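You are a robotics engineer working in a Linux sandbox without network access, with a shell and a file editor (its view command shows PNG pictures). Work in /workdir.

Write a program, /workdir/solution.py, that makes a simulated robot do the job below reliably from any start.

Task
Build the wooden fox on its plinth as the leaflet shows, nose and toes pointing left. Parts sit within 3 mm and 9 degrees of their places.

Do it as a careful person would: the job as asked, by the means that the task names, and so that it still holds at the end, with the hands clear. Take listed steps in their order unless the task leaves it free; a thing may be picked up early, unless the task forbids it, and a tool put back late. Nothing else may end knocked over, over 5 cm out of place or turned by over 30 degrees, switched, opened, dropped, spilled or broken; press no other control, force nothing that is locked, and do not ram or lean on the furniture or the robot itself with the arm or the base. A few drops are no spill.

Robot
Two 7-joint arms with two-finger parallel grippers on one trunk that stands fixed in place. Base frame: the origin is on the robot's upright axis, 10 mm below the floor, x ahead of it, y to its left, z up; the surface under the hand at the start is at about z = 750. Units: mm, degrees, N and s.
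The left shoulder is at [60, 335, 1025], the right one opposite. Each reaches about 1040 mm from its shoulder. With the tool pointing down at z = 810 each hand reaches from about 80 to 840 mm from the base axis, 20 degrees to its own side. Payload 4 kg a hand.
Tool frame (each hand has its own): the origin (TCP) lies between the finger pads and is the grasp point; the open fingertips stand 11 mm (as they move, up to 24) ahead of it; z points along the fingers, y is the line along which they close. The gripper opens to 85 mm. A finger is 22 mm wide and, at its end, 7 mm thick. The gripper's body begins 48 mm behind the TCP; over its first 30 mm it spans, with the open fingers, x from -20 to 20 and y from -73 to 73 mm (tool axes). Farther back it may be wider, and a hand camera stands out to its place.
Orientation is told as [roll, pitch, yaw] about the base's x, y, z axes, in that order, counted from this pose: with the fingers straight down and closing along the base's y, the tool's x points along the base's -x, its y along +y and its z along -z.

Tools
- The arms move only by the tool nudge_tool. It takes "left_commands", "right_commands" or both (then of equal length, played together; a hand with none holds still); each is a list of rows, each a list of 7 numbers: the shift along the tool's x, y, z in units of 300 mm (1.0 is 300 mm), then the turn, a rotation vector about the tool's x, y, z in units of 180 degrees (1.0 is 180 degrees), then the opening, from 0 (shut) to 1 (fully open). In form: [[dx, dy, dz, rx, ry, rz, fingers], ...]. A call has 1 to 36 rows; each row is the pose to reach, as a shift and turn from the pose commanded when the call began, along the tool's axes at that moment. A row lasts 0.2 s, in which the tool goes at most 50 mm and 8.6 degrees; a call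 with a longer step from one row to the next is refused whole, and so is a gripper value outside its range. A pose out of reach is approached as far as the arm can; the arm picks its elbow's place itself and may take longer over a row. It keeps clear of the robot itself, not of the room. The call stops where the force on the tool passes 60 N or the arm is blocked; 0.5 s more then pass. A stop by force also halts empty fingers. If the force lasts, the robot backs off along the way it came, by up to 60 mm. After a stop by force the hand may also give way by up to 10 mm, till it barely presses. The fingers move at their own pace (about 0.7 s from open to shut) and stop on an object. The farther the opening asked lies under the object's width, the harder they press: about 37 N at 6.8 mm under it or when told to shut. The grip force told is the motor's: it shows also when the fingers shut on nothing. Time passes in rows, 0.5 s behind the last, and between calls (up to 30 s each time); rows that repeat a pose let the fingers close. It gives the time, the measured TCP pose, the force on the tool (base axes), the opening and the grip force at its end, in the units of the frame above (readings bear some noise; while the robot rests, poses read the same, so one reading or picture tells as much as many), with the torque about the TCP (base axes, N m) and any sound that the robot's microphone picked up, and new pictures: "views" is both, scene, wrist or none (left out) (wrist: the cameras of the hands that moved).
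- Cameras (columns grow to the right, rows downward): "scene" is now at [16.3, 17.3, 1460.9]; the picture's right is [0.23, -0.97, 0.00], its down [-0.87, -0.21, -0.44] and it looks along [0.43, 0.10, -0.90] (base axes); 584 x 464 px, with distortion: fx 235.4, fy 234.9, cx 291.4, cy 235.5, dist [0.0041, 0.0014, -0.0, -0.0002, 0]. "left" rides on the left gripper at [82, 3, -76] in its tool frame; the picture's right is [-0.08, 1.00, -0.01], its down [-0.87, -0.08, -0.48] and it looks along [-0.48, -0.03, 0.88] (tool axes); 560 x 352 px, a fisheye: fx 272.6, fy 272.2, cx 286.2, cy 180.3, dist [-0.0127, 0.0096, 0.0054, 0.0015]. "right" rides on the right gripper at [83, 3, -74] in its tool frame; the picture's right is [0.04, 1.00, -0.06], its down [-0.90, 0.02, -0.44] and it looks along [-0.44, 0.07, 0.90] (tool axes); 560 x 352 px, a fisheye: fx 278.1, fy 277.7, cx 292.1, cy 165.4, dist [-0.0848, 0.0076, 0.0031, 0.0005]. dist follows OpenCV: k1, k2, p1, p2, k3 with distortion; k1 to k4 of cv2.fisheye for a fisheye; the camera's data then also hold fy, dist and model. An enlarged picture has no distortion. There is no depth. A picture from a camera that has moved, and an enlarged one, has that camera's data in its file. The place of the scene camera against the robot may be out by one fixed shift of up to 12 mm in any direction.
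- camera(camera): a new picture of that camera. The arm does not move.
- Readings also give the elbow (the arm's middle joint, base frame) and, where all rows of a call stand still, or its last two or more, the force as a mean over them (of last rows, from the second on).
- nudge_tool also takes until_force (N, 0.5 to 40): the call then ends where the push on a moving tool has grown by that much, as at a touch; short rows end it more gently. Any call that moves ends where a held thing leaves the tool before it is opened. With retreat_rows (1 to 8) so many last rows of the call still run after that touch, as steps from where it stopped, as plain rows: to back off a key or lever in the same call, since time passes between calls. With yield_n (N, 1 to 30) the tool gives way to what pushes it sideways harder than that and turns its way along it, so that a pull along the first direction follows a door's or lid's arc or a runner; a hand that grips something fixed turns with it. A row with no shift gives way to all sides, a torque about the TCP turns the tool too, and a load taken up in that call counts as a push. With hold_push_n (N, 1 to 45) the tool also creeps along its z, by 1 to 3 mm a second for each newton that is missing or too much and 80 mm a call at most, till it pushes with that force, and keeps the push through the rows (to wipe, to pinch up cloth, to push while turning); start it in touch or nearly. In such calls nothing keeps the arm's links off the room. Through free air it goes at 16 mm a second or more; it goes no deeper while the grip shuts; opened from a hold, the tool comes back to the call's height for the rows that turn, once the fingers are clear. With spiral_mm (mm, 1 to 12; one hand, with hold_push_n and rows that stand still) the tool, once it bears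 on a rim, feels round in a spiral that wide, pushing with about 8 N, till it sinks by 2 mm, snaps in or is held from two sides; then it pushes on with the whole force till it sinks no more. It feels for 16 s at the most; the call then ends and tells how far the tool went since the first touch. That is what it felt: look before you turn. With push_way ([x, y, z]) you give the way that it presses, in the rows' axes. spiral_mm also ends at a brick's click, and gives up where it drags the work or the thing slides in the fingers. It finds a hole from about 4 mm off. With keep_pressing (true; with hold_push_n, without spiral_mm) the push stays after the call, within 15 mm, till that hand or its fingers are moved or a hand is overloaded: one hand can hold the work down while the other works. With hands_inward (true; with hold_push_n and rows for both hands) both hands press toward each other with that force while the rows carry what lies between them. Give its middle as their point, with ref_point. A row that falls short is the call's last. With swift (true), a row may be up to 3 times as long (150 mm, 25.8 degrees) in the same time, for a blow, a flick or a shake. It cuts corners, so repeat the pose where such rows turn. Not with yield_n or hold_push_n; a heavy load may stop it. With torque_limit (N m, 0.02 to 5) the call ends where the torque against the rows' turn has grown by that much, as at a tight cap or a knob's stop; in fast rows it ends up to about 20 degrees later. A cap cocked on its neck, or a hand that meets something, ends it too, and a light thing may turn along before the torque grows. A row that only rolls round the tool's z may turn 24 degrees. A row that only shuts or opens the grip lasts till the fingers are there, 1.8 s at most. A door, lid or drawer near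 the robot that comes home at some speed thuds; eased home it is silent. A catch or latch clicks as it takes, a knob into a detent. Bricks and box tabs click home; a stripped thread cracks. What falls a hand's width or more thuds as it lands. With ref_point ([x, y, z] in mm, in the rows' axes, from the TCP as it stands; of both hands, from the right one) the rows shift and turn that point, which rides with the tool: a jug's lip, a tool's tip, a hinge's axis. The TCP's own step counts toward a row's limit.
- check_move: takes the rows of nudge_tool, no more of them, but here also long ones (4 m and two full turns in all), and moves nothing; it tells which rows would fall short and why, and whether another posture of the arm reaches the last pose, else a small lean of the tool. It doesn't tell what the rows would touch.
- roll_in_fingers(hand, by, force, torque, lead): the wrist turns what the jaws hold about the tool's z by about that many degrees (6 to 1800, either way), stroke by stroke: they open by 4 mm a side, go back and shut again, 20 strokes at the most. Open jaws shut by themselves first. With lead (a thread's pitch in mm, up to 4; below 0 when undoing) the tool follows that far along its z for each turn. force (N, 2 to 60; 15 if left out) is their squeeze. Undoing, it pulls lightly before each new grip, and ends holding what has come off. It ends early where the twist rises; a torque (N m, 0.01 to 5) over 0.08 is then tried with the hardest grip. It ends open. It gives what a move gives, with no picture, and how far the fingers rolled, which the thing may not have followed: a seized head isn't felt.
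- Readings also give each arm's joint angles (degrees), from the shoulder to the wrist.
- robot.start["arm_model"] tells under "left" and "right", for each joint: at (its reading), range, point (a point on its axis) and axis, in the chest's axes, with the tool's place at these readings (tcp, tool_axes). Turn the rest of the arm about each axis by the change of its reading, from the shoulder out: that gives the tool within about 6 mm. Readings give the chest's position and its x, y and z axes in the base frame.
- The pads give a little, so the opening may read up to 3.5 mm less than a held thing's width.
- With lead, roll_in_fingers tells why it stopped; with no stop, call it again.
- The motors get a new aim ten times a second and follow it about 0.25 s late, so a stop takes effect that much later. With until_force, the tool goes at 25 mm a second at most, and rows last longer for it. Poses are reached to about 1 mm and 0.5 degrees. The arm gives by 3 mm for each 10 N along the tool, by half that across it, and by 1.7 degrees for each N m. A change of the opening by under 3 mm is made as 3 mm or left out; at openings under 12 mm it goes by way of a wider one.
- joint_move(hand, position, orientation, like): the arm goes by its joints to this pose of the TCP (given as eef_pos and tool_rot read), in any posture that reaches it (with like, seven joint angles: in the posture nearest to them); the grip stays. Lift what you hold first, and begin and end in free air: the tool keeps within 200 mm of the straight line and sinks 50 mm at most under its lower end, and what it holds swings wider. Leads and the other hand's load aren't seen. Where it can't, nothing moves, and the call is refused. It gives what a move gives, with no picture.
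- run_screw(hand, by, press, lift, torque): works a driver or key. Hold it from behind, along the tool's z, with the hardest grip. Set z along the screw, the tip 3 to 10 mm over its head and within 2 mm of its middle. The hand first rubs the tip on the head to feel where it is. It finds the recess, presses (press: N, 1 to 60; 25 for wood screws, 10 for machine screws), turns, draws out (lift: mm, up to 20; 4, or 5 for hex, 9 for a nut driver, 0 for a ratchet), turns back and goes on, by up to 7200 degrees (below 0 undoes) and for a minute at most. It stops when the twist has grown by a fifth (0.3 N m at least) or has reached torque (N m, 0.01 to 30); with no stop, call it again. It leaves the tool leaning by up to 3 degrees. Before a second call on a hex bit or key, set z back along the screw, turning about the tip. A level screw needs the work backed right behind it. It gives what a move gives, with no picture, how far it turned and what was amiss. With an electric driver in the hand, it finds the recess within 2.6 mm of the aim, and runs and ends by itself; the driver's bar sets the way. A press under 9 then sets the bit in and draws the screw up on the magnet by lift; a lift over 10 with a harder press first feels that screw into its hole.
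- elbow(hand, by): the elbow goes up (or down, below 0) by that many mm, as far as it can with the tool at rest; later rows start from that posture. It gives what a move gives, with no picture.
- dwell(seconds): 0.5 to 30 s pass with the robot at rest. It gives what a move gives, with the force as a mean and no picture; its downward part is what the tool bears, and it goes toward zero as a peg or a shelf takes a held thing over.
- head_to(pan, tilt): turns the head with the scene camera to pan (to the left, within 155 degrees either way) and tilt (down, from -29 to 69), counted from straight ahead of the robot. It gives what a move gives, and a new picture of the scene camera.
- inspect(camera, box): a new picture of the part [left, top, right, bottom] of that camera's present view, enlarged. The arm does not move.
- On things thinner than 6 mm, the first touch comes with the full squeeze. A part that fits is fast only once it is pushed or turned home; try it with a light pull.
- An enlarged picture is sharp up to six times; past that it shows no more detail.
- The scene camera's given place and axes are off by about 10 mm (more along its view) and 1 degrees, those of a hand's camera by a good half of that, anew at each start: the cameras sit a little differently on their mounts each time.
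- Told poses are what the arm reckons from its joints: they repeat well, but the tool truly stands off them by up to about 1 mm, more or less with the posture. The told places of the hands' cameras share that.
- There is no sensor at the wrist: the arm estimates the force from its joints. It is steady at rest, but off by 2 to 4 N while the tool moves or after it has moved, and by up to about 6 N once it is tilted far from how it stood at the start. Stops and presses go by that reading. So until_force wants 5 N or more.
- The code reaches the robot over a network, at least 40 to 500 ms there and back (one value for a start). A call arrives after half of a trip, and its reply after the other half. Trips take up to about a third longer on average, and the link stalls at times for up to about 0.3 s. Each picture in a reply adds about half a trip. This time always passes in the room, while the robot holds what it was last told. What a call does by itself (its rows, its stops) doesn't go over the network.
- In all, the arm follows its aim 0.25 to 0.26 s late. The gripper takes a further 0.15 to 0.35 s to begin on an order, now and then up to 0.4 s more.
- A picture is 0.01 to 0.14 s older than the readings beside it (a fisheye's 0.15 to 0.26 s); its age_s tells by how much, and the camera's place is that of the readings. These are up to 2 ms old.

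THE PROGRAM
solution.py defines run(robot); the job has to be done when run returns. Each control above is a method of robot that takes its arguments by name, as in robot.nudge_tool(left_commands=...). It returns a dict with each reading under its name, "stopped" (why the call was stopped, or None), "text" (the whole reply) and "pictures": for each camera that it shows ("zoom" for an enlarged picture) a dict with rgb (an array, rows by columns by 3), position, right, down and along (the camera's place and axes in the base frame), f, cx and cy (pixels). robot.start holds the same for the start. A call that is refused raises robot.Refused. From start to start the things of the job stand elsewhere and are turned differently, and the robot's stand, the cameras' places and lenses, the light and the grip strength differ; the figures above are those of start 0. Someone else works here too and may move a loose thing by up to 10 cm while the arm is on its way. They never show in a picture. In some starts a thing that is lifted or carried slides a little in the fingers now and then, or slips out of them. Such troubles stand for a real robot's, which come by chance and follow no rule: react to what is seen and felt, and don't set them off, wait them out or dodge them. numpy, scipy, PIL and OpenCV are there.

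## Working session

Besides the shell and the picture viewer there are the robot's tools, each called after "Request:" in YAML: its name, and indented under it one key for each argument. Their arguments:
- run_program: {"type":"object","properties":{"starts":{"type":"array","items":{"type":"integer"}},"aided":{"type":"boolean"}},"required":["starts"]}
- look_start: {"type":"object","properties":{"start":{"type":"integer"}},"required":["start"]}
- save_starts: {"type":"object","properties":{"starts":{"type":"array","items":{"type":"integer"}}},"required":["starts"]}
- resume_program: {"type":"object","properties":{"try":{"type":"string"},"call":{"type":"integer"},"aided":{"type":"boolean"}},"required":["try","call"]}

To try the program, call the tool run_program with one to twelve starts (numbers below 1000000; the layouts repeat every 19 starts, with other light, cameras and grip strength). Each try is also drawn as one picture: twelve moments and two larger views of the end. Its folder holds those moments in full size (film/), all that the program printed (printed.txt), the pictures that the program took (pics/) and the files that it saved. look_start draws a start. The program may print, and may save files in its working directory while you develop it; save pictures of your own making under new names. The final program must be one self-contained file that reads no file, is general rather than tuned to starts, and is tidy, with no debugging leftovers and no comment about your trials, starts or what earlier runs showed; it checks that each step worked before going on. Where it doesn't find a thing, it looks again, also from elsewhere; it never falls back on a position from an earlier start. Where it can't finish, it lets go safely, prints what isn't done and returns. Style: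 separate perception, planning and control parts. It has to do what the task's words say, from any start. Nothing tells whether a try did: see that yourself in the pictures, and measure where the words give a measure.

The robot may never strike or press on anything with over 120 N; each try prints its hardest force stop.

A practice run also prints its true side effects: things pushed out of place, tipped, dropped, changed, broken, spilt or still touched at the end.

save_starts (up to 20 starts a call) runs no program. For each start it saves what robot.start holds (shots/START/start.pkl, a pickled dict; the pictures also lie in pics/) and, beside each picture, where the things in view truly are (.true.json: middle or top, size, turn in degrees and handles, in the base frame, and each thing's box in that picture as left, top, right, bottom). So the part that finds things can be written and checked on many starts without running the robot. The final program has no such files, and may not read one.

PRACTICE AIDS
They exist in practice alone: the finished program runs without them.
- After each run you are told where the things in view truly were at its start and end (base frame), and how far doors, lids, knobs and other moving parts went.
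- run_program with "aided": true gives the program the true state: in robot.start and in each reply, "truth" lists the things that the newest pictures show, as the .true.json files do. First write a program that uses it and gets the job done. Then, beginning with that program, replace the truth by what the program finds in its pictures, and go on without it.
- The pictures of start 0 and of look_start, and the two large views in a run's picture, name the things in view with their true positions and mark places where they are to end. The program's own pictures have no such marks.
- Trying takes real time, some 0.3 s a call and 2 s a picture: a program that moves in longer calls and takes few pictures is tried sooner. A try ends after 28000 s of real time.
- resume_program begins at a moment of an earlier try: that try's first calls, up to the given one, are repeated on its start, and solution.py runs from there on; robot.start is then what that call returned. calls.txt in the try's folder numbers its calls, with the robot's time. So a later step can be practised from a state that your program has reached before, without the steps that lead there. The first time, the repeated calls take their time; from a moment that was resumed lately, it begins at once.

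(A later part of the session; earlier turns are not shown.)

View /workdir/tmp/a.png

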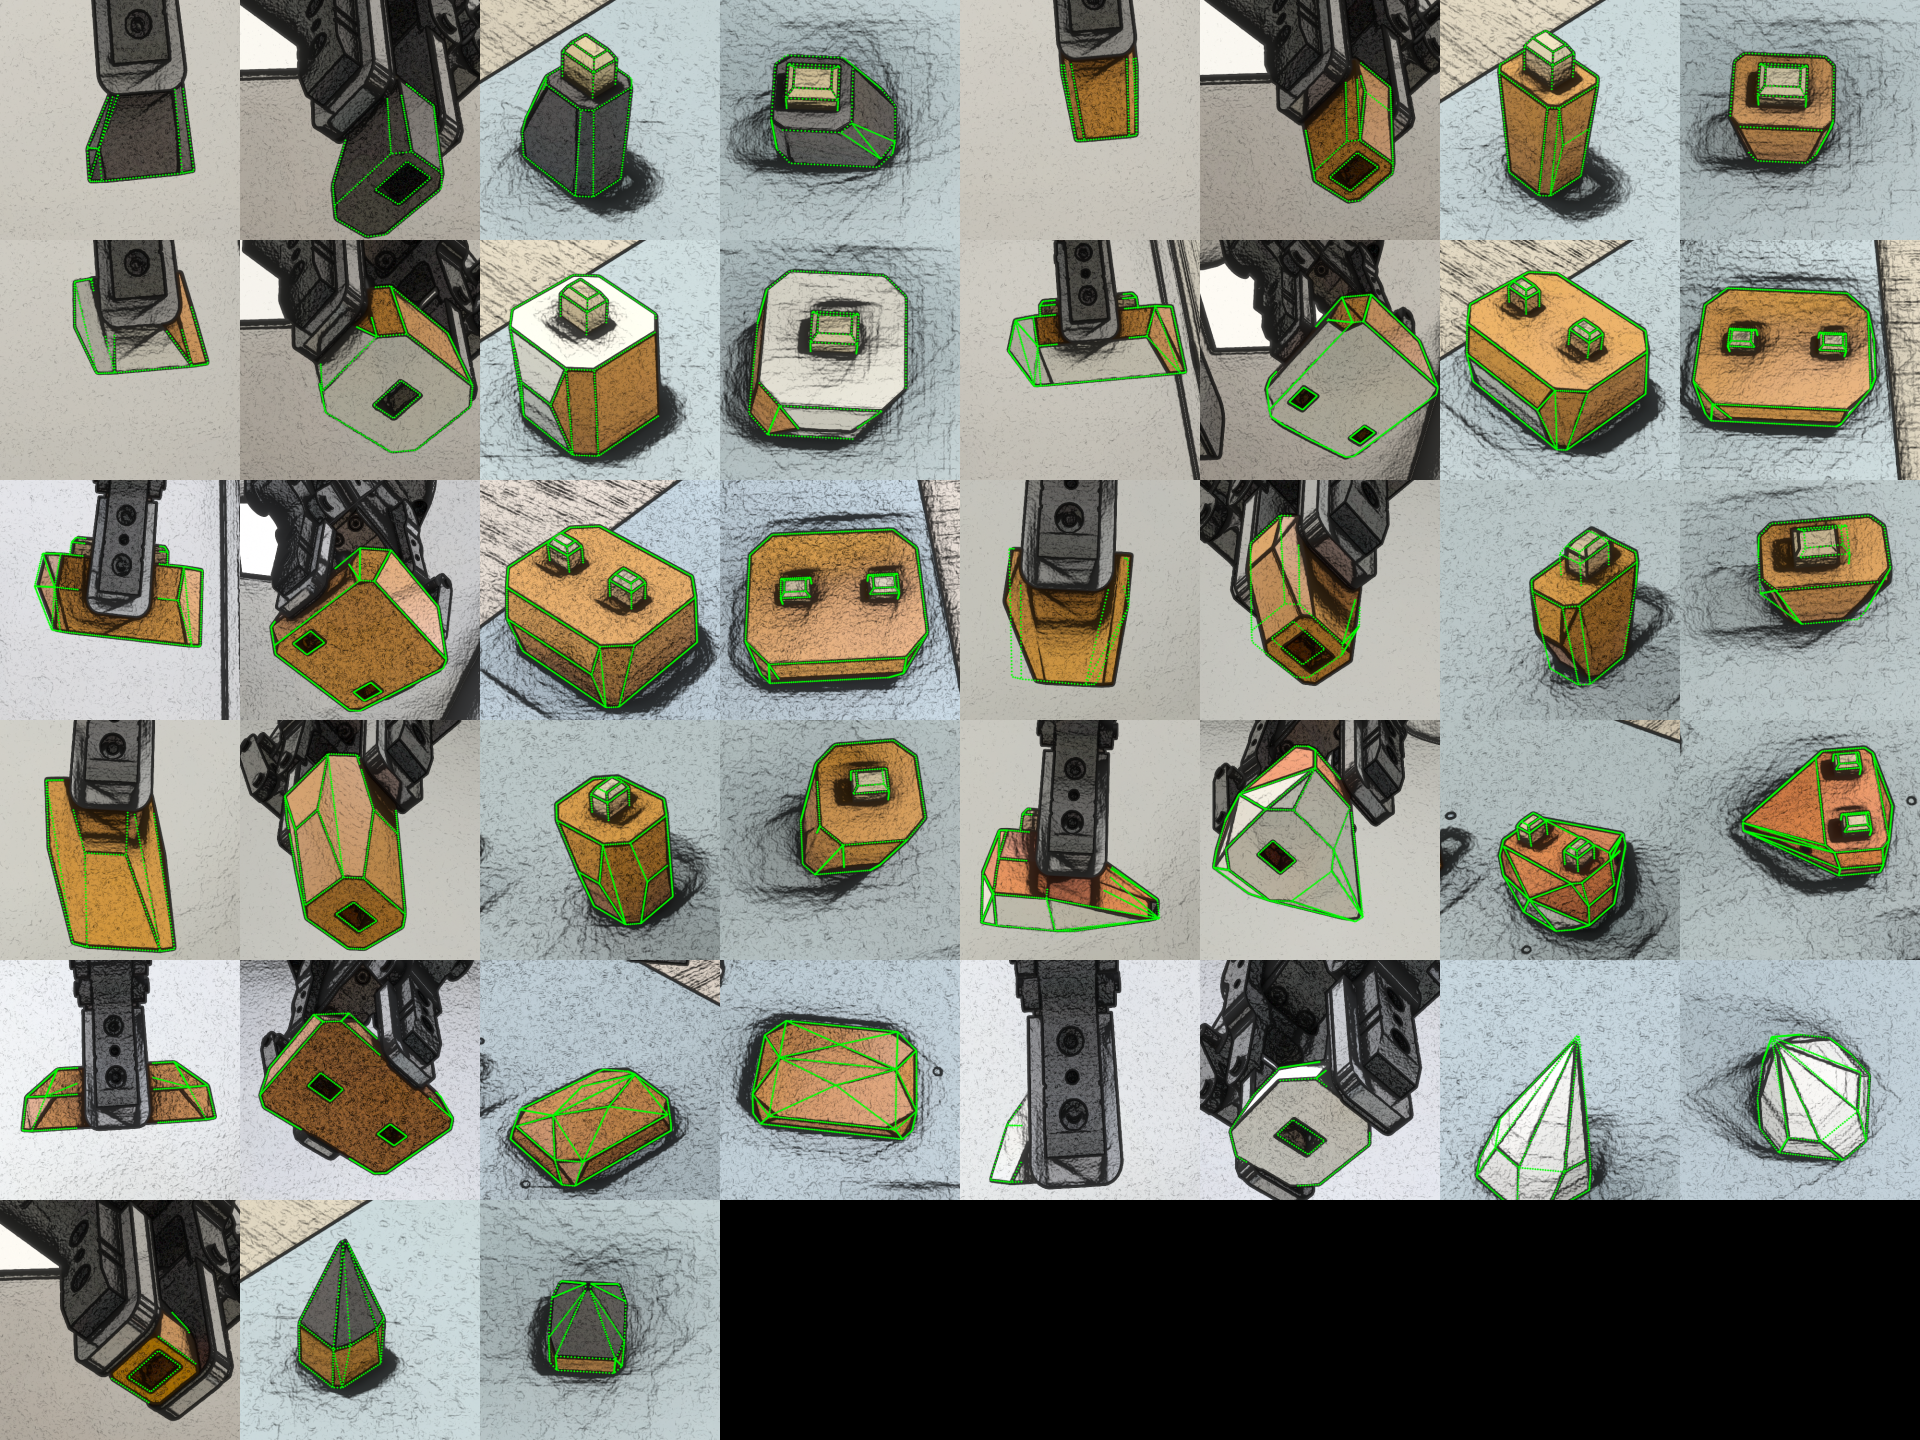

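```bash
cd /workdir; ls -la . exp tools tmp runs | head -150
```

```text
.:
total 52
drwxr-xr-x 10 agent agent 4096 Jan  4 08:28 .
drwxr-xr-x 22 root  root  4096 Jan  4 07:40 ..
drwxr-xr-x  2 agent agent 4096 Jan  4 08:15 exp
drwxr-xr-x  2 agent agent 4096 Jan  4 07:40 pics
drwxr-xr-x 11 agent agent 4096 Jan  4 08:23 runs
drwxr-xr-x 29 agent agent 4096 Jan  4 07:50 shots
-rw-r--r--  1 agent agent 7791 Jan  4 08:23 solution.py
drwxr-xr-x  2 agent agent 4096 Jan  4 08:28 src
drwxr-xr-x  3 agent agent 4096 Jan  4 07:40 start0
drwxr-xr-x  2 agent agent 4096 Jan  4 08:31 tmp
drwxr-xr-x  2 agent agent 4096 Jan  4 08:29 tools

exp:
total 32
drwxr-xr-x  2 agent agent 4096 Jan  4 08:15 .
drwxr-xr-x 10 agent agent 4096 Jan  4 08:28 ..
-rw-r--r--  1 agent agent 1342 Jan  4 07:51 e1.py
-rw-r--r--  1 agent agent 2554 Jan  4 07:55 e2.py
-rw-r--r--  1 agent agent 2684 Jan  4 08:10 e3.py
-rw-r--r--  1 agent agent 3162 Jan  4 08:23 e4.py
-rw-r--r--  1 agent agent 4629 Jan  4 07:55 lib0.py

runs:
total 44
drwxr-xr-x 11 agent agent 4096 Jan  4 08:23 .
drwxr-xr-x 10 agent agent 4096 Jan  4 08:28 ..
drwxr-xr-x  3 agent agent 4096 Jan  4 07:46 002_start1
drwxr-xr-x  4 agent agent 4096 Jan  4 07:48 003_start1
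drwxr-xr-x  4 agent agent 4096 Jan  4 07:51 005_start6
drwxr-xr-x  4 agent agent 4096 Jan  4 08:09 006_start6
drwxr-xr-x  4 agent agent 4096 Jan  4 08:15 007_start25
drwxr-xr-x  4 agent agent 4096 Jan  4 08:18 008_start25
drwxr-xr-x  4 agent agent 4096 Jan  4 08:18 008_start6
drwxr-xr-x  4 agent agent 4096 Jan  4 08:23 009_start25
drwxr-xr-x  4 agent agent 4096 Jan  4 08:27 010_start25

tmp:
total 452400
drwxr-xr-x  2 agent agent      4096 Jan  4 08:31 .
drwxr-xr-x 10 agent agent      4096 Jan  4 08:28 ..
-rw-r--r--  1 agent agent   5126141 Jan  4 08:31 a.png
-rw-r--r--  1 agent agent   1733982 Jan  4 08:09 b.png
-rw-r--r--  1 agent agent      1208 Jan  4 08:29 f1.py
-rw-r--r--  1 agent agent       418 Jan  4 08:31 f2.py
-rw-r--r--  1 agent agent      1262 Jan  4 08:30 g0.py
-rw-r--r--  1 agent agent       470 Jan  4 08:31 he.pkl
-rw-r--r--  1 agent agent      1698 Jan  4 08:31 m_back.pkl
-rw-r--r--  1 agent agent      1778 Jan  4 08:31 m_chest.pkl
-rw-r--r--  1 agent agent      1461 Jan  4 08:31 m_ear.pkl
-rw-r--r--  1 agent agent      1717 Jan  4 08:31 m_foreleg.pkl
-rw-r--r--  1 agent agent      1778 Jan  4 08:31 m_haunch.pkl
-rw-r--r--  1 agent agent      1867 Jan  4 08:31 m_head.pkl
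-rw-r--r--  1 agent agent      1755 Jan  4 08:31 m_neck.pkl
-rw-r--r--  1 agent agent      1740 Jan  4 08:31 m_paw.pkl
-rw-r--r--  1 agent agent      1755 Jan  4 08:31 m_tail.pkl
-rw-r--r--  1 agent agent      1708 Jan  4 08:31 m_thigh.pkl
-rw-r--r--  1 agent agent      1644 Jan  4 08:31 m_tip.pkl
-rw-r--r--  1 agent agent  75659871 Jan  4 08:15 model25.pkl
-rw-r--r--  1 agent agent  51463814 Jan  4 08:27 model25b.pkl
-rw-r--r--  1 agent agent 277724865 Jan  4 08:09 model6.pkl
-rw-r--r--  1 agent agent  51463830 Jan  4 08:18 model6b.pkl

tools:
total 28
drwxr-xr-x  2 agent agent 4096 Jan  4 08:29 .
drwxr-xr-x 10 agent agent 4096 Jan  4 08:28 ..
-rw-r--r--  1 agent agent 3148 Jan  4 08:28 mfit.py
-rw-r--r--  1 agent agent 6091 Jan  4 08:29 mfit2.py
-rw-r--r--  1 agent agent  831 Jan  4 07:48 mont.py
-rw-r--r--  1 agent agent  389 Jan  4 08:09 show.py
```

```bash
cd /workdir; cat exp/lib0.py; cat tools/mfit2.py; cat tmp/f2.py; cat tmp/g0.py
```

```text
import numpy as np, cv2, pickle, time
from scipy.spatial.transform import Rotation as Rot
R0=np.diag([-1.,1,-1])
def pose(R=np.eye(3),p=(0,0,0)):
    T=np.eye(4); T[:3,:3]=R; T[:3,3]=p; return T
def rz(a): return Rot.from_euler('z',a,degrees=True).as_matrix()
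def ry(a): return Rot.from_euler('y',a,degrees=True).as_matrix()
def rx(a): return Rot.from_euler('x',a,degrees=True).as_matrix()
def tool(r,h): return pose(Rot.from_euler('xyz',r[h+'_tool_rot'],degrees=True).as_matrix()@R0,r[h+'_eef_pos'])
def campose(p): 
    R=np.array([p['right'],p['down'],p['along']]).T; u,_,v=np.linalg.svd(R); return pose(u@v,p['position'])
def fish(p,Xc):
    Xc=np.atleast_2d(Xc); r=np.hypot(Xc[:,0],Xc[:,1]); th=np.arctan2(r,Xc[:,2]); k=p['dist']
    d=th*(1+k[0]*th**2+k[1]*th**4+k[2]*th**6+k[3]*th**8)/np.maximum(r,1e-9)
    return np.c_[p['f']*d*Xc[:,0]+p['cx'],p['fy']*d*Xc[:,1]+p['cy']]
class Bot:
    def __init__(s,robot):
        s.robot=robot; s.r=robot.start; s.log=[]
        s.cmd={h:tool(s.r,h) for h in('left','right')}; s.open={h:min(1,s.r[h+'_width']/85) for h in s.cmd}
        s.cam={h:(robot.start['pictures'][h] if h in robot.start['pictures'] else robot.camera(camera=h)['pictures'][h]) for h in s.cmd}
        s.X={h:np.linalg.inv(s.cmd[h])@campose(s.cam[h]) for h in s.cmd}
    def rows(s,h,Ts,step=45,ang=8,op=None):
        rows=[]; A=s.cmd[h]; inv=np.linalg.inv(A)
        for B in Ts:
            rv=Rot.from_matrix(A[:3,:3].T@B[:3,:3]).as_rotvec()
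            n=int(max(1,np.ceil(np.linalg.norm(B[:3,3]-A[:3,3])/step),np.ceil(np.degrees(np.linalg.norm(rv))/ang)))
            for i in range(1,n+1):
                rows.append(pose(A[:3,:3]@Rot.from_rotvec(rv*i/n).as_matrix(),A[:3,3]+(B[:3,3]-A[:3,3])*i/n))
            A=B
        return rows
    def enc(s,h,Ts):
        inv=np.linalg.inv(s.cmd[h]); out=[]
        for T in Ts:
            D=inv@T; out.append([*map(float,D[:3,3]/300),*map(float,Rot.from_matrix(D[:3,:3]).as_rotvec()/np.pi),float(s.open[h])])
        return out
    def move(s,h,Ts,step=45,ang=8,w=None,hold=0,**kw):
        if w is not None: s.open[h]=w/85
        if not isinstance(Ts,list): Ts=[Ts]
        P=s.rows(h,Ts,step,ang); P+=[P[-1]]*hold
        for i in range(0,len(P),20 if len(P)>36 else 36):
            c=P[i:i+(20 if len(P)>36 else 36)]
            s.r=s.robot.nudge_tool(**{h+'_commands':s.enc(h,c)},**kw); s.cmd[h]=c[-1]
            if s.r['stopped']: break
        s.rep(h,'move')
        return s.r
    quiet=False
    def rep(s,h,tag):
        if s.quiet and not s.r["stopped"] and np.linalg.norm(tool(s.r,h)[:3,3]-s.cmd[h][:3,3])<3: return
        M=tool(s.r,h); C=s.cmd[h]
        print(tag,h,'t',s.r['time'],'pos',s.r[h+'_eef_pos'],'rot',s.r[h+'_tool_rot'],'err',np.round(M[:3,3]-C[:3,3],2),np.round(Rot.from_matrix(M[:3,:3]@C[:3,:3].T).as_rotvec(degrees=True),2),'F',s.r[h+'_ft_force'],'w',s.r[h+'_width'],s.r[h+'_gripper_force'],'q',s.r[h+'_joint angles'],'stop',s.r['stopped'])
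    def sync(s,h): s.cmd[h]=tool(s.r,h)
    def jmove(s,h,T,**kw):
        try:
            s.r=s.robot.joint_move(hand=h,position=T[:3,3].tolist(),orientation=Rot.from_matrix(T[:3,:3]@R0).as_euler('xyz',degrees=True).tolist(),**kw)
        except s.robot.Refused as e:
            print('refused',e); return False
        s.cmd[h]=T; s.rep(h,'jmove'); return True
    def zoom(s,h,P,rad,tag=None):
        T=tool(s.r,h); C=np.linalg.inv(T@s.X[h]); Xc=C[:3,:3]@P+C[:3,3]
        uv=fish(s.cam[h],Xc)[0]; hh=max(30,s.cam[h]['f']*rad/np.linalg.norm(Xc)); ww=hh
        box=[int(round(v)) for v in(max(0,uv[0]-ww),max(0,uv[1]-hh),min(560,uv[0]+ww),min(352,uv[1]+hh))]
        try: r=s.robot.inspect(camera=h,box=box)
        except s.robot.Refused as e:
            print('refused',e); return
        s.log.append(dict(tag=tag,hand=h,tool=T,tools={k:tool(s.r,k) for k in s.cmd},box=box,pic=r['pictures']['zoom'],truth=r.get('truth'),q=s.r[h+'_joint angles']))
        return r
    def snap(s,h,tag=None):
        r=s.robot.camera(camera=h)
        s.log.append(dict(tag=tag,hand=h,tool=tool(s.r,h) if h!='scene' else None,tools={k:tool(s.r,k) for k in s.cmd},pic=r['pictures'][h],truth=r.get('truth')))
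        return r
    def lookpose(s,h,P,az,el,dist,off):
        """camera at azimuth az / elevation el from P; line of sight is off degrees from tool z toward the fingers"""
        R=rz(az+180)@ry(-((90-el)-off))@R0
        c=P+dist*np.array([np.cos(np.radians(az))*np.cos(np.radians(el)),np.sin(np.radians(az))*np.cos(np.radians(el)),np.sin(np.radians(el))])
        return pose(R,c-R@s.X[h][:3,3])
    def save(s): pickle.dump(dict(log=s.log,X=s.X,cam=s.cam),open('log.pkl','wb'))
import sys; sys.path.insert(0,'/workdir/tools')
from mfit import *
from lib0 import R0
import json,os
D={k:pickle.load(open(f'/workdir/tmp/model{k}.pkl','rb')) for k in('6','25','25b')}
TR={'paw':('6',0,[409,319],-69,34),'foreleg':('6',1,[371,318],-75,44),'ear':('6',2,[577,177],-22,23),'neck':('6',3,[422,229],-157,34),'chest':('6',4,[373,154],-128,34),
'thigh':('6',6,[568,-287],-80,44),'tail':('6',7,[620,-237],113,56),'head':('6',8,[689,-438],71,34),'haunch':('25',0,[641,196],97,27),'back':('25b',0,[685,-76],-105,19.5),'tip':('25b',1,[446,-417],-137,20.5)}
def views(n):
    k,i,c,yw,gz=TR[n]; L=D[k]['log'][27*i:27*i+27]; h=L[0]['hand']; sg=1 if h=='left' else -1; y=sg*((sg*yw)%180)
    G=np.linalg.inv(pose(rz(y)@R0,[*c,742+gz]))@pose(rz(yw),[*c,742]); W=pose(rz(sg*90)@R0,[500,300 if sg>0 else -330,742+gz])@G
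    out=[]
    for j,l in enumerate(L):
        if j in(0,1,14): continue
        if n=='ear' and j in (2,6,3,5): continue
        out.append(dict(l=l,j=j,held=j<14,cam=k[:2]+l['hand'],base=(l['tools'][h]@G if j<14 else W),X=D[k]['X'][l['hand']],holder=l['tools'][h]))
    return out
def tenon(x,y,z,t): return np.array([(x+a*l,y+b*w,z+h) for l,w,h in((t[0],t[1],0),(t[0],t[1],t[2]),(t[0]-t[4],t[1]-t[4],t[3])) for a in(1,-1) for b in(1,-1)])
def build(m):
    V=[];H=max(r[0] for r in m['r'])
    for r in m['r']: V+=ring(*r)
    for p in m.get('p',[]): V+=[(p[0],p[1],p[2]),(p[0],-p[1],p[2])]
    for p in m.get('b',[]): V+=[(x,s*p[2],p[3]) for x in p[:2] for s in(1,-1)]
    for p in m.get('a',[]): V+=[(p[0],0,p[1])]
    V=np.array(V,float); V[:8,2]=0
    S=[V]; ex=lambda q:[(q[0],0)] if len(q)==1 else [(q[0],q[1]),(q[0],-q[1])]
    for q in m.get('t',[]): S+=[tenon(x,y,H,m['T'][0]) for x,y in ex(q)]
    Dc=[np.array([(x+a*m['S'][0][0],y+b*m['S'][0][1],0) for a,b in((1,1),(1,-1),(-1,-1),(-1,1))]) for q in m['s'] for x,y in ex(q)]
    return S,Dc
def flat(m): return np.array([v for k in m for r in m[k] for v in r],float)
def unflat(m,x):
    it=iter(x); return {k:[[float(next(it)) for v in r] for r in m[k]] for k in m}
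def allv(m):
    S,Dc=build(m); return np.vstack(S+Dc)
HE=pickle.load(open('/workdir/tmp/he.pkl','rb')) if os.path.exists('/workdir/tmp/he.pkl') else {}
def Mof(v,grp,d,H):
    c=pose(p=[0,0,H/2]); M=np.linalg.inv(v['l']['tool']@v['X']@exp6(HE.get(v['cam'],np.zeros(6))))@v['base']@c@exp6(grp[int(v['held'])])@exp6(d)@np.linalg.inv(c)
    return M
def visible(v,M,V,sm,W):
    a,b,t,N,S,PL=sm; P=V[a]*(1-t)+V[b]*t; C=np.linalg.inv(M)[:3,3]; e=C-P; e/=np.linalg.norm(e,axis=1)[:,None]
    c=np.einsum('ijk,ik->ij',N,e); sil=(c.min(1)<=0)&(c.max(1)>0); ok=(sil&((c.max(1)>0.02)))|(c.min(1)>0.15)
    ok&=~((S>0)&(N[:,:,2].min(1)<-0.9))
    for k,pl in enumerate(PL): ok&=~(hidden(P,C,pl)&(S!=k))
    if v['held']:
        Tt=np.linalg.inv(v['holder'])@v['l']['tool']@v['X']@exp6(HE.get(v['cam'],np.zeros(6)))@M; Pt=P@Tt[:3,:3].T+Tt[:3,3]; Ct=Tt[:3,:3]@C+Tt[:3,3]
        for s in(1,-1): ok&=~hidden(Pt,Ct,ConvexHull(box(-12.5,12.5,s*(W/2-2),s*(W/2+14),-60,24.5)).equations)
    uv=proj(M,v['l']['pic'],P); d=proj(M,v['l']['pic'],P+0.01*(V[b]-V[a]))-uv; d/=np.linalg.norm(d,axis=1)[:,None]+1e-12
    ok&=(uv>4).all(1)&(uv<555).all(1)
    return ok,sil,uv,np.c_[d[:,1],-d[:,0]]
def fit(n,m,sched,st=None,jit=(0.35,0.1),shift=False,pw=3.):
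    vs=views(n); V=allv(m); H=build(m)[0][0][:,2].max(); W=np.ptp(V[:,1]); sp=max(0.8,np.ptp(V,axis=0).max()/40)
    grp,dv=st if st else (np.zeros((2,6)),np.zeros((len(vs),6))); x0=flat(m)
    if shift:
        sm=samples(*build(m),sp)
        for i,v in enumerate(vs):
            M=Mof(v,grp,dv[i],H); ok,sil,uv,nn=visible(v,M,V,sm,W); F=cv2.GaussianBlur(feat(v['l']),(0,0),2.5); gx,gy=cv2.Sobel(F,-1,1,0)/8,cv2.Sobel(F,-1,0,1)/8
            k=ok&sil; sh=np.mgrid[-shift:shift+1:3,-shift:shift+1:3].reshape(2,-1).T; q=np.clip(np.round(uv[k][None]+sh[:,None]).astype(int),0,559)
            g=np.linalg.norm(gx[q[...,1],q[...,0]]*nn[k][:,:1]+gy[q[...,1],q[...,0]]*nn[k][:,1:],axis=2); s=sh[np.sqrt(np.minimum(g,8)).mean(1).argmax()]
            dv[i,:3]+=M[:3,:3].T@np.r_[s*M[2,3]/v['l']['pic']['f'],0]
    for R,free in sched:
        x=flat(m); V=allv(m); sm=samples(*build(m),sp); a,b,t=sm[:3]; nx=len(x); N=nx+12+6*len(vs); A=np.zeros((N,N)); B=np.zeros(N)
        dV=np.array([(allv(unflat(m,x+1e-3*e))-V)/1e-3 for e in np.eye(nx)]); res=[]
        for i,v in enumerate(vs):
            M=Mof(v,grp,dv[i],H); ok,sil,uv,nn=visible(v,M,V,sm,W); p=v['l']['pic']
            if ok.sum()<5: continue
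            uv,nn=uv[ok],nn[ok]; r,g=search(feat(v['l']),uv,nn,R,sil[ok]); P=(V[a]*(1-t)+V[b]*t)[ok]
            J3=np.stack([((proj(M,p,P+1e-3*e)-uv)*nn).sum(1)/1e-3 for e in np.eye(3)],1)
            J=np.zeros((len(r),N)); J[:,:nx]=np.einsum('kij,ij->ik',(dV[:,a[ok]]*(1-t[ok])+dV[:,b[ok]]*t[ok]),J3)
            J6=np.c_[J3,np.cross(P-[0,0,H/2],J3)*np.pi/180]; o=nx+6*v['held']; J[:,o:o+6]=J6; J[:,nx+12+6*i:nx+18+6*i]=J6
            w=np.clip((g-0.8)/3,0,1)/(1+(r/max(0.7,R/4))**2)/max(1,R/3)**2*0.3; A+=J.T@(J*w[:,None]); B+=J.T@(w*r); res+=list(np.abs(r[g>2]))
        sv=np.concatenate([[jit[0]*(2 if v['held'] else 1)]*3+[jit[1]*(5 if v['held'] else 1)]*3 for v in vs])
        pr=1/np.r_[[pw if free else 1e-3]*nx,[5,5,1,.1,.1,5],[5]*6,sv]**2; cur=np.r_[(x-x0)*free,grp.ravel(),dv.ravel()]
        d=np.linalg.solve(A+np.diag(pr)+np.diag(np.r_[[1.]*nx,np.zeros(N-nx)]),B-pr*cur); m=unflat(m,x+d[:nx]); grp=grp+d[nx:nx+12].reshape(2,6); dv=dv+d[nx+12:].reshape(-1,6)
    return m,(grp,dv),np.median(res),np.mean(np.array(res)>1.2)
def overlay(n,m,st,js,mg=30):
    vs=views(n); V=allv(m); H=build(m)[0][0][:,2].max(); sm=samples(*build(m),0.7); out=[]
    for i,v in enumerate(vs):
        if v['j'] not in js: continue
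        ok,sil,uv,nn=visible(v,Mof(v,st[0],st[1][i],H),V,sm,np.ptp(V[:,1])); im=edgeimg(v['l'])
        for q in uv[ok]: cv2.circle(im,(int(q[0]*8),int(q[1]*8)),12,(0,255,0),-1,cv2.LINE_AA,3)
        out.append(np.ascontiguousarray(im[mg:-mg,mg:-mg][::-1,::-1]))
    return out
def fmt(m): return str({k:[[round(v,2) for v in r] for r in m[k]] for k in m}).replace(' ','')
import sys; sys.path[:0]=['/workdir/tools','/workdir/tmp']
from mfit2 import *
from g0 import G
ims=[]
for n in sys.argv[2:]:
    m,st,a,b=fit(n,G[n],[(14,0),(14,0),(14,1),(14,1),(10,1),(10,1),(8,1),(8,1),(6,1),(4,1),(3,1),(3,1)],shift=60); print(n,round(a,2),round(b,2),fmt(m))
    pickle.dump((m,st),open(f'/workdir/tmp/m_{n}.pkl','wb')); ims+=overlay(n,m,st,eval(sys.argv[1]))
mont(ims,8,"/workdir/tmp/a.png",0.48)
T=dict(T=[[5.,3.5,5.8,8,1.35]]); S=dict(S=[[5.15,3.65]])
G={
'paw':dict(r=[[0,-13,12.5,8,3.1],[24,-3,13,7.8,1.8]],p=[[-13,4.5,6],[-10,7.8,6]],t=[[5]],s=[[5]],**T,**S),
'foreleg':dict(r=[[0,-8.2,8.2,7.9,2],[28,-11,11,8.5,2]],b=[[-10,10,4,14]],t=[[0]],s=[[0]],**T,**S),
'ear':dict(r=[[0,-8,8,7.5,1.5],[11,-8,8,8.5,1.2,3],[32,-.5,.5,.7,.2]],s=[[0]],**S),
'neck':dict(r=[[0,-12,18.5,16.5,5],[24,-18,14,16,5]],b=[[-7,5,18,11]],p=[[-18.5,4,12]],t=[[-2]],s=[[2.8]],**T,**S),
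'chest':dict(r=[[0,-26,35,25.5,3],[24,-31,33,23,8]],b=[[-22,23,27,13]],p=[[-35,8,13]],t=[[-16.5],[17]],s=[[-7.6,18]],**T,**S),
'haunch':dict(r=[[0,-31,25,25.5,3],[24,-29,29,23,8]],b=[[-23,22,27,13]],p=[[31.5,10,13]],t=[[-15],[15]],s=[[10,18]],**T,**S),
'thigh':dict(r=[[0,-13,5,8,2],[28,-15.5,14,8.5,3]],p=[[15.5,5,17]],t=[[-3]],s=[[-3]],**T,**S),
'tail':dict(r=[[0,-19,7,13,4],[40,-10,19,15.5,7]],b=[[-4,7,17,21]],p=[[16,6,22]],t=[[5]],s=[[-6]],**T,**S),
'head':dict(r=[[0,0,30,15,5],[28,6,28,21,3]],b=[[10,25,26,9],[10,25,26,19]],p=[[-32.5,2,7],[-32.5,2,12]],a=[[32.5,15]],t=[[17,13]],s=[[16]],**T,**S),
'back':dict(r=[[0,-34,34,23,5],[10,-32,32,20,7]],p=[[0,8,18]],a=[[-22,19],[22,19]],s=[[-17],[17]],**S),
'tip':dict(r=[[0,-14,15,15.5,7],[12,-9,16,15.5,7],[44,14,15,.5,.2]],s=[[0]],**S),
}
```

```bash
cd /workdir; cat tools/mfit.py tools/mont.py tools/show.py; cat exp/e4.py; ls shots/0 shots/0/pics; cat shots/0/pics/*scene.true.json | head -c 1500
```

```text
"""offline shape fitting"""
import numpy as np, cv2, pickle, sys
from scipy.spatial import ConvexHull
from scipy.spatial.transform import Rotation as Rot
sys.path.insert(0,'/workdir/exp'); sys.path.insert(0,'/workdir/tools')
from lib0 import pose,rz,campose
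from mont import mont
def exp6(v): return pose(Rot.from_rotvec(np.radians(v[3:6])).as_matrix(),v[:3])
def ring(z,x0,x1,h,c,cy=None):
    cy=c if cy is None else cy
    return [(x,s*y,z) for s in(1,-1) for x,y in((x0,h-cy),(x0+c,h),(x1-c,h),(x1,h-cy))]
def topo(V,minang=2.5):
    H=ConvexHull(V); E=[]
    for i,(s,nb) in enumerate(zip(H.simplices,H.neighbors)):
        for k,j in enumerate(nb):
            if j>i:
                a,b=np.delete(s,k); ang=np.degrees(np.arccos(np.clip(H.equations[i,:3]@H.equations[j,:3],-1,1)))
                if ang>minang: E.append((a,b,H.equations[i,:3],H.equations[j,:3]))
    return E,H.equations
def hidden(P,C,pl,eps=0.05):
    a=P@pl[:,:3].T+pl[:,3]+eps; b=(pl[:,:3]@C+pl[:,3]+eps)[None]-a
    with np.errstate(all='ignore'): t=-a/b
    return np.where(b<0,t,0).max(1).clip(0)<np.where(b>0,t,1).min(1).clip(None,1)
def box(x0,x1,y0,y1,z0,z1): return np.array([(x,y,z) for x in(x0,x1) for y in(y0,y1) for z in(z0,z1)],float)
def samples(solids,decals,sp):
    I=[];N=[];PL=[];off=0;S=[]
    for k,V in enumerate(solids):
        E,pl=topo(V); PL.append(pl)
        for a,b,n1,n2 in E:
            L=np.linalg.norm(V[a]-V[b]); n=int(L/sp)
            if L<1.2: continue
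            for t in (np.arange(max(n,1))+.5)/max(n,1): I.append((a+off,b+off,t)); N.append((n1,n2)); S.append(k)
        off+=len(V)
    for V in decals:
        nn=np.array([0,0,-1.])
        for a in range(len(V)):
            b=(a+1)%len(V); n=max(1,int(np.linalg.norm(V[a]-V[b])/sp))
            for t in (np.arange(n)+.5)/n: I.append((a+off,b+off,t)); N.append((nn,nn)); S.append(0)
        off+=len(V)
    I=np.array(I); return I[:,0].astype(int),I[:,1].astype(int),I[:,2:3],np.array(N),np.array(S),PL
def proj(M,p,P):
    X=P@M[:3,:3].T+M[:3,3]; return X[:,:2]/X[:,2:]*p['f']+[p['cx'],p['cy']]
def feat(l):
    if 'F' not in l: l['F']=cv2.GaussianBlur(np.sqrt(l['pic']['rgb'].astype(np.float32)+6)*22,(0,0),0.7).astype(np.float16)
    return l['F'].astype(np.float32)
def search(F,uv,n,R,sil):
    s=np.arange(-R-2,R+3,dtype=np.float32); t=np.c_[-n[:,1],n[:,0]]; pr=0
    for o in(-3,-1.5,0,1.5,3):
        q=(uv[:,None]+n[:,None]*s[None,:,None]+t[:,None]*o).astype(np.float32); pr=pr+cv2.remap(F,q,None,cv2.INTER_LINEAR,borderMode=cv2.BORDER_REPLICATE)/5
    g=np.linalg.norm(pr[:,2:]-pr[:,:-2],axis=2)/2; c=g[:,1:-1]; pk=(c>=g[:,:-2])&(c>g[:,2:])
    sc=np.minimum(c,np.where(sil,25,5)[:,None])*pk*np.exp(-s[2:-2]**2/(2*(0.6*R)**2)); k=sc.argmax(1); i=np.arange(len(k))
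    a,b,cc=g[i,k],g[i,k+1],g[i,k+2]
    return s[2:-2][k]+np.clip(0.5*(a-cc)/np.minimum(a-2*b+cc,-1e-6),-.5,.5),b*(sc[i,k]>0)
def edgeimg(l):
    F=cv2.GaussianBlur(feat(l),(0,0),0.9); g=np.sqrt((cv2.Sobel(F,-1,1,0)**2+cv2.Sobel(F,-1,0,1)**2).sum(2))/8
    im=(l['pic']['rgb'][...,::-1]/255.)**0.45*255*(1-0.75*np.clip((g-0.5)/2,0,1))[...,None]
    return np.ascontiguousarray(im.astype(np.uint8))
import sys, cv2, numpy as np
def mont(ims, cols, out, scale=1.0, labels=None):
    ims=[cv2.imread(i) if isinstance(i,str) else i for i in ims]
    ims=[cv2.resize(i,None,fx=scale,fy=scale,interpolation=cv2.INTER_AREA if scale<1 else cv2.INTER_CUBIC) for i in ims]
    h=max(i.shape[0] for i in ims); w=max(i.shape[1] for i in ims)
    rows=(len(ims)+cols-1)//cols
    M=np.zeros((rows*h,cols*w,3),np.uint8)
    for k,i in enumerate(ims):
        i=i.copy()
        if labels: cv2.putText(i,str(labels[k]),(3,14),cv2.FONT_HERSHEY_SIMPLEX,0.45,(0,255,255),1)
        M[(k//cols)*h:(k//cols)*h+i.shape[0],(k%cols)*w:(k%cols)*w+i.shape[1]]=i
    cv2.imwrite(out,M)
if __name__=='__main__':
    out=sys.argv[1]; cols=int(sys.argv[2]); sc=float(sys.argv[3]); fs=sys.argv[4:]
    mont(fs,cols,out,sc,[f.split('/')[-1][:-4] for f in fs])
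import sys,pickle; sys.path.insert(0,'/workdir/tools')
from mont import mont
L=pickle.load(open(sys.argv[1],'rb'))['log']
I=[i for i,l in enumerate(L) if l['tag'] and sys.argv[2] in l['tag'][0] and (len(sys.argv)<6 or l['tag'][1] in sys.argv[5])]
mont([L[i]['pic']['rgb'][...,::-1] for i in I],int(sys.argv[3]),'/workdir/tmp/a.png',float(sys.argv[4]),[f"{i} {L[i]['tag'][1]}" for i in I])
def run(robot):
    b=Bot(robot); b.quiet=True
    tr=robot.start['truth']
    yaw={'left':0.,'right':0.}
    def go(h,p,y,**kw):
        a=yaw[h]; A=b.cmd[h][:3,3]; n=int(max(1,np.ceil(abs(y-a)/90)))
        for i in range(1,n+1): b.move(h,pose(rz(a+(y-a)*i/n)@R0,A+(np.array(p)-A)*i/n),**kw)
        yaw[h]=y
    for h,o,sg,idx,spot in(('right','left',-1,[10,-1],[500.,-330]),):
        b.move(o,pose(b.cmd[o][:3,:3],[450,-sg*400,1050]))
        b.move(h,pose(R0,[450,sg*300,1000])); yaw[h]=0 if b.r[h+'_joint angles'][6]>0 else sg*360
        show=np.array([480.,sg*120,1080])
        side=b.lookpose(o,show,-sg*90,0,200,0); under=b.lookpose(o,show,-sg*90,-50,185,50)
        away=side.copy(); away[1,3]-=sg*230
        for w in ():
            go(h,[480,-300,785],0,w=w,hold=4)
            b.move(h,pose(R0,[480,-300,745]),step=4,until_force=6); print('touch',b.r[h+'_width'],b.r[h+'_eef_pos'],b.r[h+'_ft_force']); b.sync(h)
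            go(h,[480,-300,785],0)
        go(h,[480,-300,880],-90); b.r=robot.elbow(hand=h,by=200); print(b.r['time'],b.r[h+'_joint angles'],b.r['text'][:200])
        b.jmove(o,side); b.move(o,away); b.sync(o)
        for i in idx:
            t=tr[i] if i>=0 else dict(name='tip',centre=[446,-417,760],size=[40,33,40],yaw=-137,foot_top_z=[742,778])
            c=np.array(t['centre'],float); z0,z1=t['foot_top_z']; w=t['size'][1]
            y=sg*((sg*t['yaw'])%180)
            gz={'fox ear':z0+23,'tip':z0+20.5,'back block':z0+19.5}.get(t['name'],z0+27)
            if t['name'] in('foreleg block','thigh block','tail block'): gz=z1+8
            go(h,[c[0],c[1],860],y,w=min(85,w+22))
            b.zoom(h,c,45,(t['name'],'pre'))
            go(h,[c[0],c[1],gz],y,step=20)
            b.move(h,b.cmd[h],w=0); print(t['name'],'width',b.r[h+'_width'],b.r[h+'_gripper_force'],b.r[h+'_ft_force'])
            for zz in (3,3,10,30,60):
                go(h,[c[0],c[1],gz+zz],y,step=10); print('  lift',zz,b.r[h+'_width'],b.r[h+'_gripper_force'])
            go(h,[c[0],c[1],900],y)
            b.zoom(h,np.array([c[0],c[1],900-gz+c[2]]),45,(t['name'],'own'))
            rad=max(t['size'])*0.62+8
            for T,tag,ys in((side,'side',[0,45,90,135,180,270]),(under,'under',[270,180,135,90,45,0])):
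                b.move(o,T)
                for yy in ys:
                    go(h,show+[0,0,gz-c[2]],sg*yy); b.zoom(o,show,rad,(t['name'],tag))
            b.snap(o,(t['name'],'full'))
            b.move(o,[side,away]); b.sync(o)
            go(h,[*spot,900],sg*90); go(h,[*spot,gz+0.5],sg*90,step=20); b.move(h,b.cmd[h],w=85); go(h,[*spot,900],sg*90)
            P=np.array([*spot,c[2]])
            for el,dist,ys in((36,235,[0,45,90,135,180,225,270,315]),(70,175,[270,180,90,0])):
                for yy in ys:
                    T=b.lookpose(h,P,sg*yy+180,el,dist,90-el); go(h,T[:3,3],sg*yy); b.zoom(h,P,rad,(t['name'],'orbit'))
            go(h,[*spot,880],sg*90); go(h,[*spot,gz],sg*90,step=20); b.move(h,b.cmd[h],w=0); go(h,[*spot,900],sg*90)
            go(h,[c[0],c[1],880],y); go(h,[c[0],c[1],gz+0.5],y,step=20); b.move(h,b.cmd[h],w=min(85,w+22)); go(h,[c[0],c[1],880],y)
        go(h,[450,sg*300,1000],0)
    b.save()
shots/0:
pics
start.pkl

shots/0/pics:
000_left.json
000_left.png
000_left.true.json
000_right.json
000_right.png
000_right.true.json
000_scene.json
000_scene.png
000_scene.true.json
{"time_s": 0.0, "things": [{"name": "black paw", "centre": [346.0, -57.0, 773.0], "size": [24.0, 15.0, 30.0], "yaw": 174.0, "tilt": 0, "foot_top_z": [758.0, 788.0], "box": [335, 246, 341, 253]}, {"name": "black paw", "centre": [355.0, 143.0, 773.0], "size": [24.0, 15.0, 30.0], "yaw": 83.0, "tilt": 0, "foot_top_z": [758.0, 788.0], "box": [276, 230, 283, 237]}, {"name": "black paw", "centre": [468.0, -150.0, 773.0], "size": [24.0, 15.0, 30.0], "yaw": -28.0, "tilt": 0, "foot_top_z": [758.0, 788.0], "box": [366, 218, 374, 227]}, {"name": "black paw", "centre": [322.0, -102.0, 773.0], "size": [24.0, 15.0, 30.0], "yaw": 135.0, "tilt": 0, "foot_top_z": [758.0, 788.0], "box": [346, 255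, 354, 262]}, {"name": "foreleg block", "centre": [385.0, 366.0, 775.0], "size": [20.0, 16.0, 33.0], "yaw": 68.0, "tilt": 0, "foot_top_z": [758.0, 791.0], "box": [217, 208, 225, 217]}, {"name": "foreleg block", "centre": [334.0, 295.0, 775.0], "size": [20.0, 16.0, 33.0], "yaw": -75.0, "tilt": 0, "foot_top_z": [758.0, 791.0], "box": [232, 226, 238, 233]}, {"name": "thigh block", "centre": [566.0, -254.0, 775.0], "size": [29.0, 16.0, 33.0], "yaw": -23.0, "tilt": 0, "foot_top_z": [758.0, 791.0], "box": [398, 200, 406, 209]}, {"name": "thigh block", "centre": [320.0, 36.0, 775.0], "size": [29.0, 16.0, 33.0], "yaw": 94.0, "tilt": 0, "foot_top_z": [758.0, 791.0], "box": [305, 245, 313, 253]}, {"name": "chest block", "centre": [507.0, 398.0, 773.0], "size": [65.0, 50.0, 30.0], "yaw": -150.0, "tilt": 0, "foot_t
```

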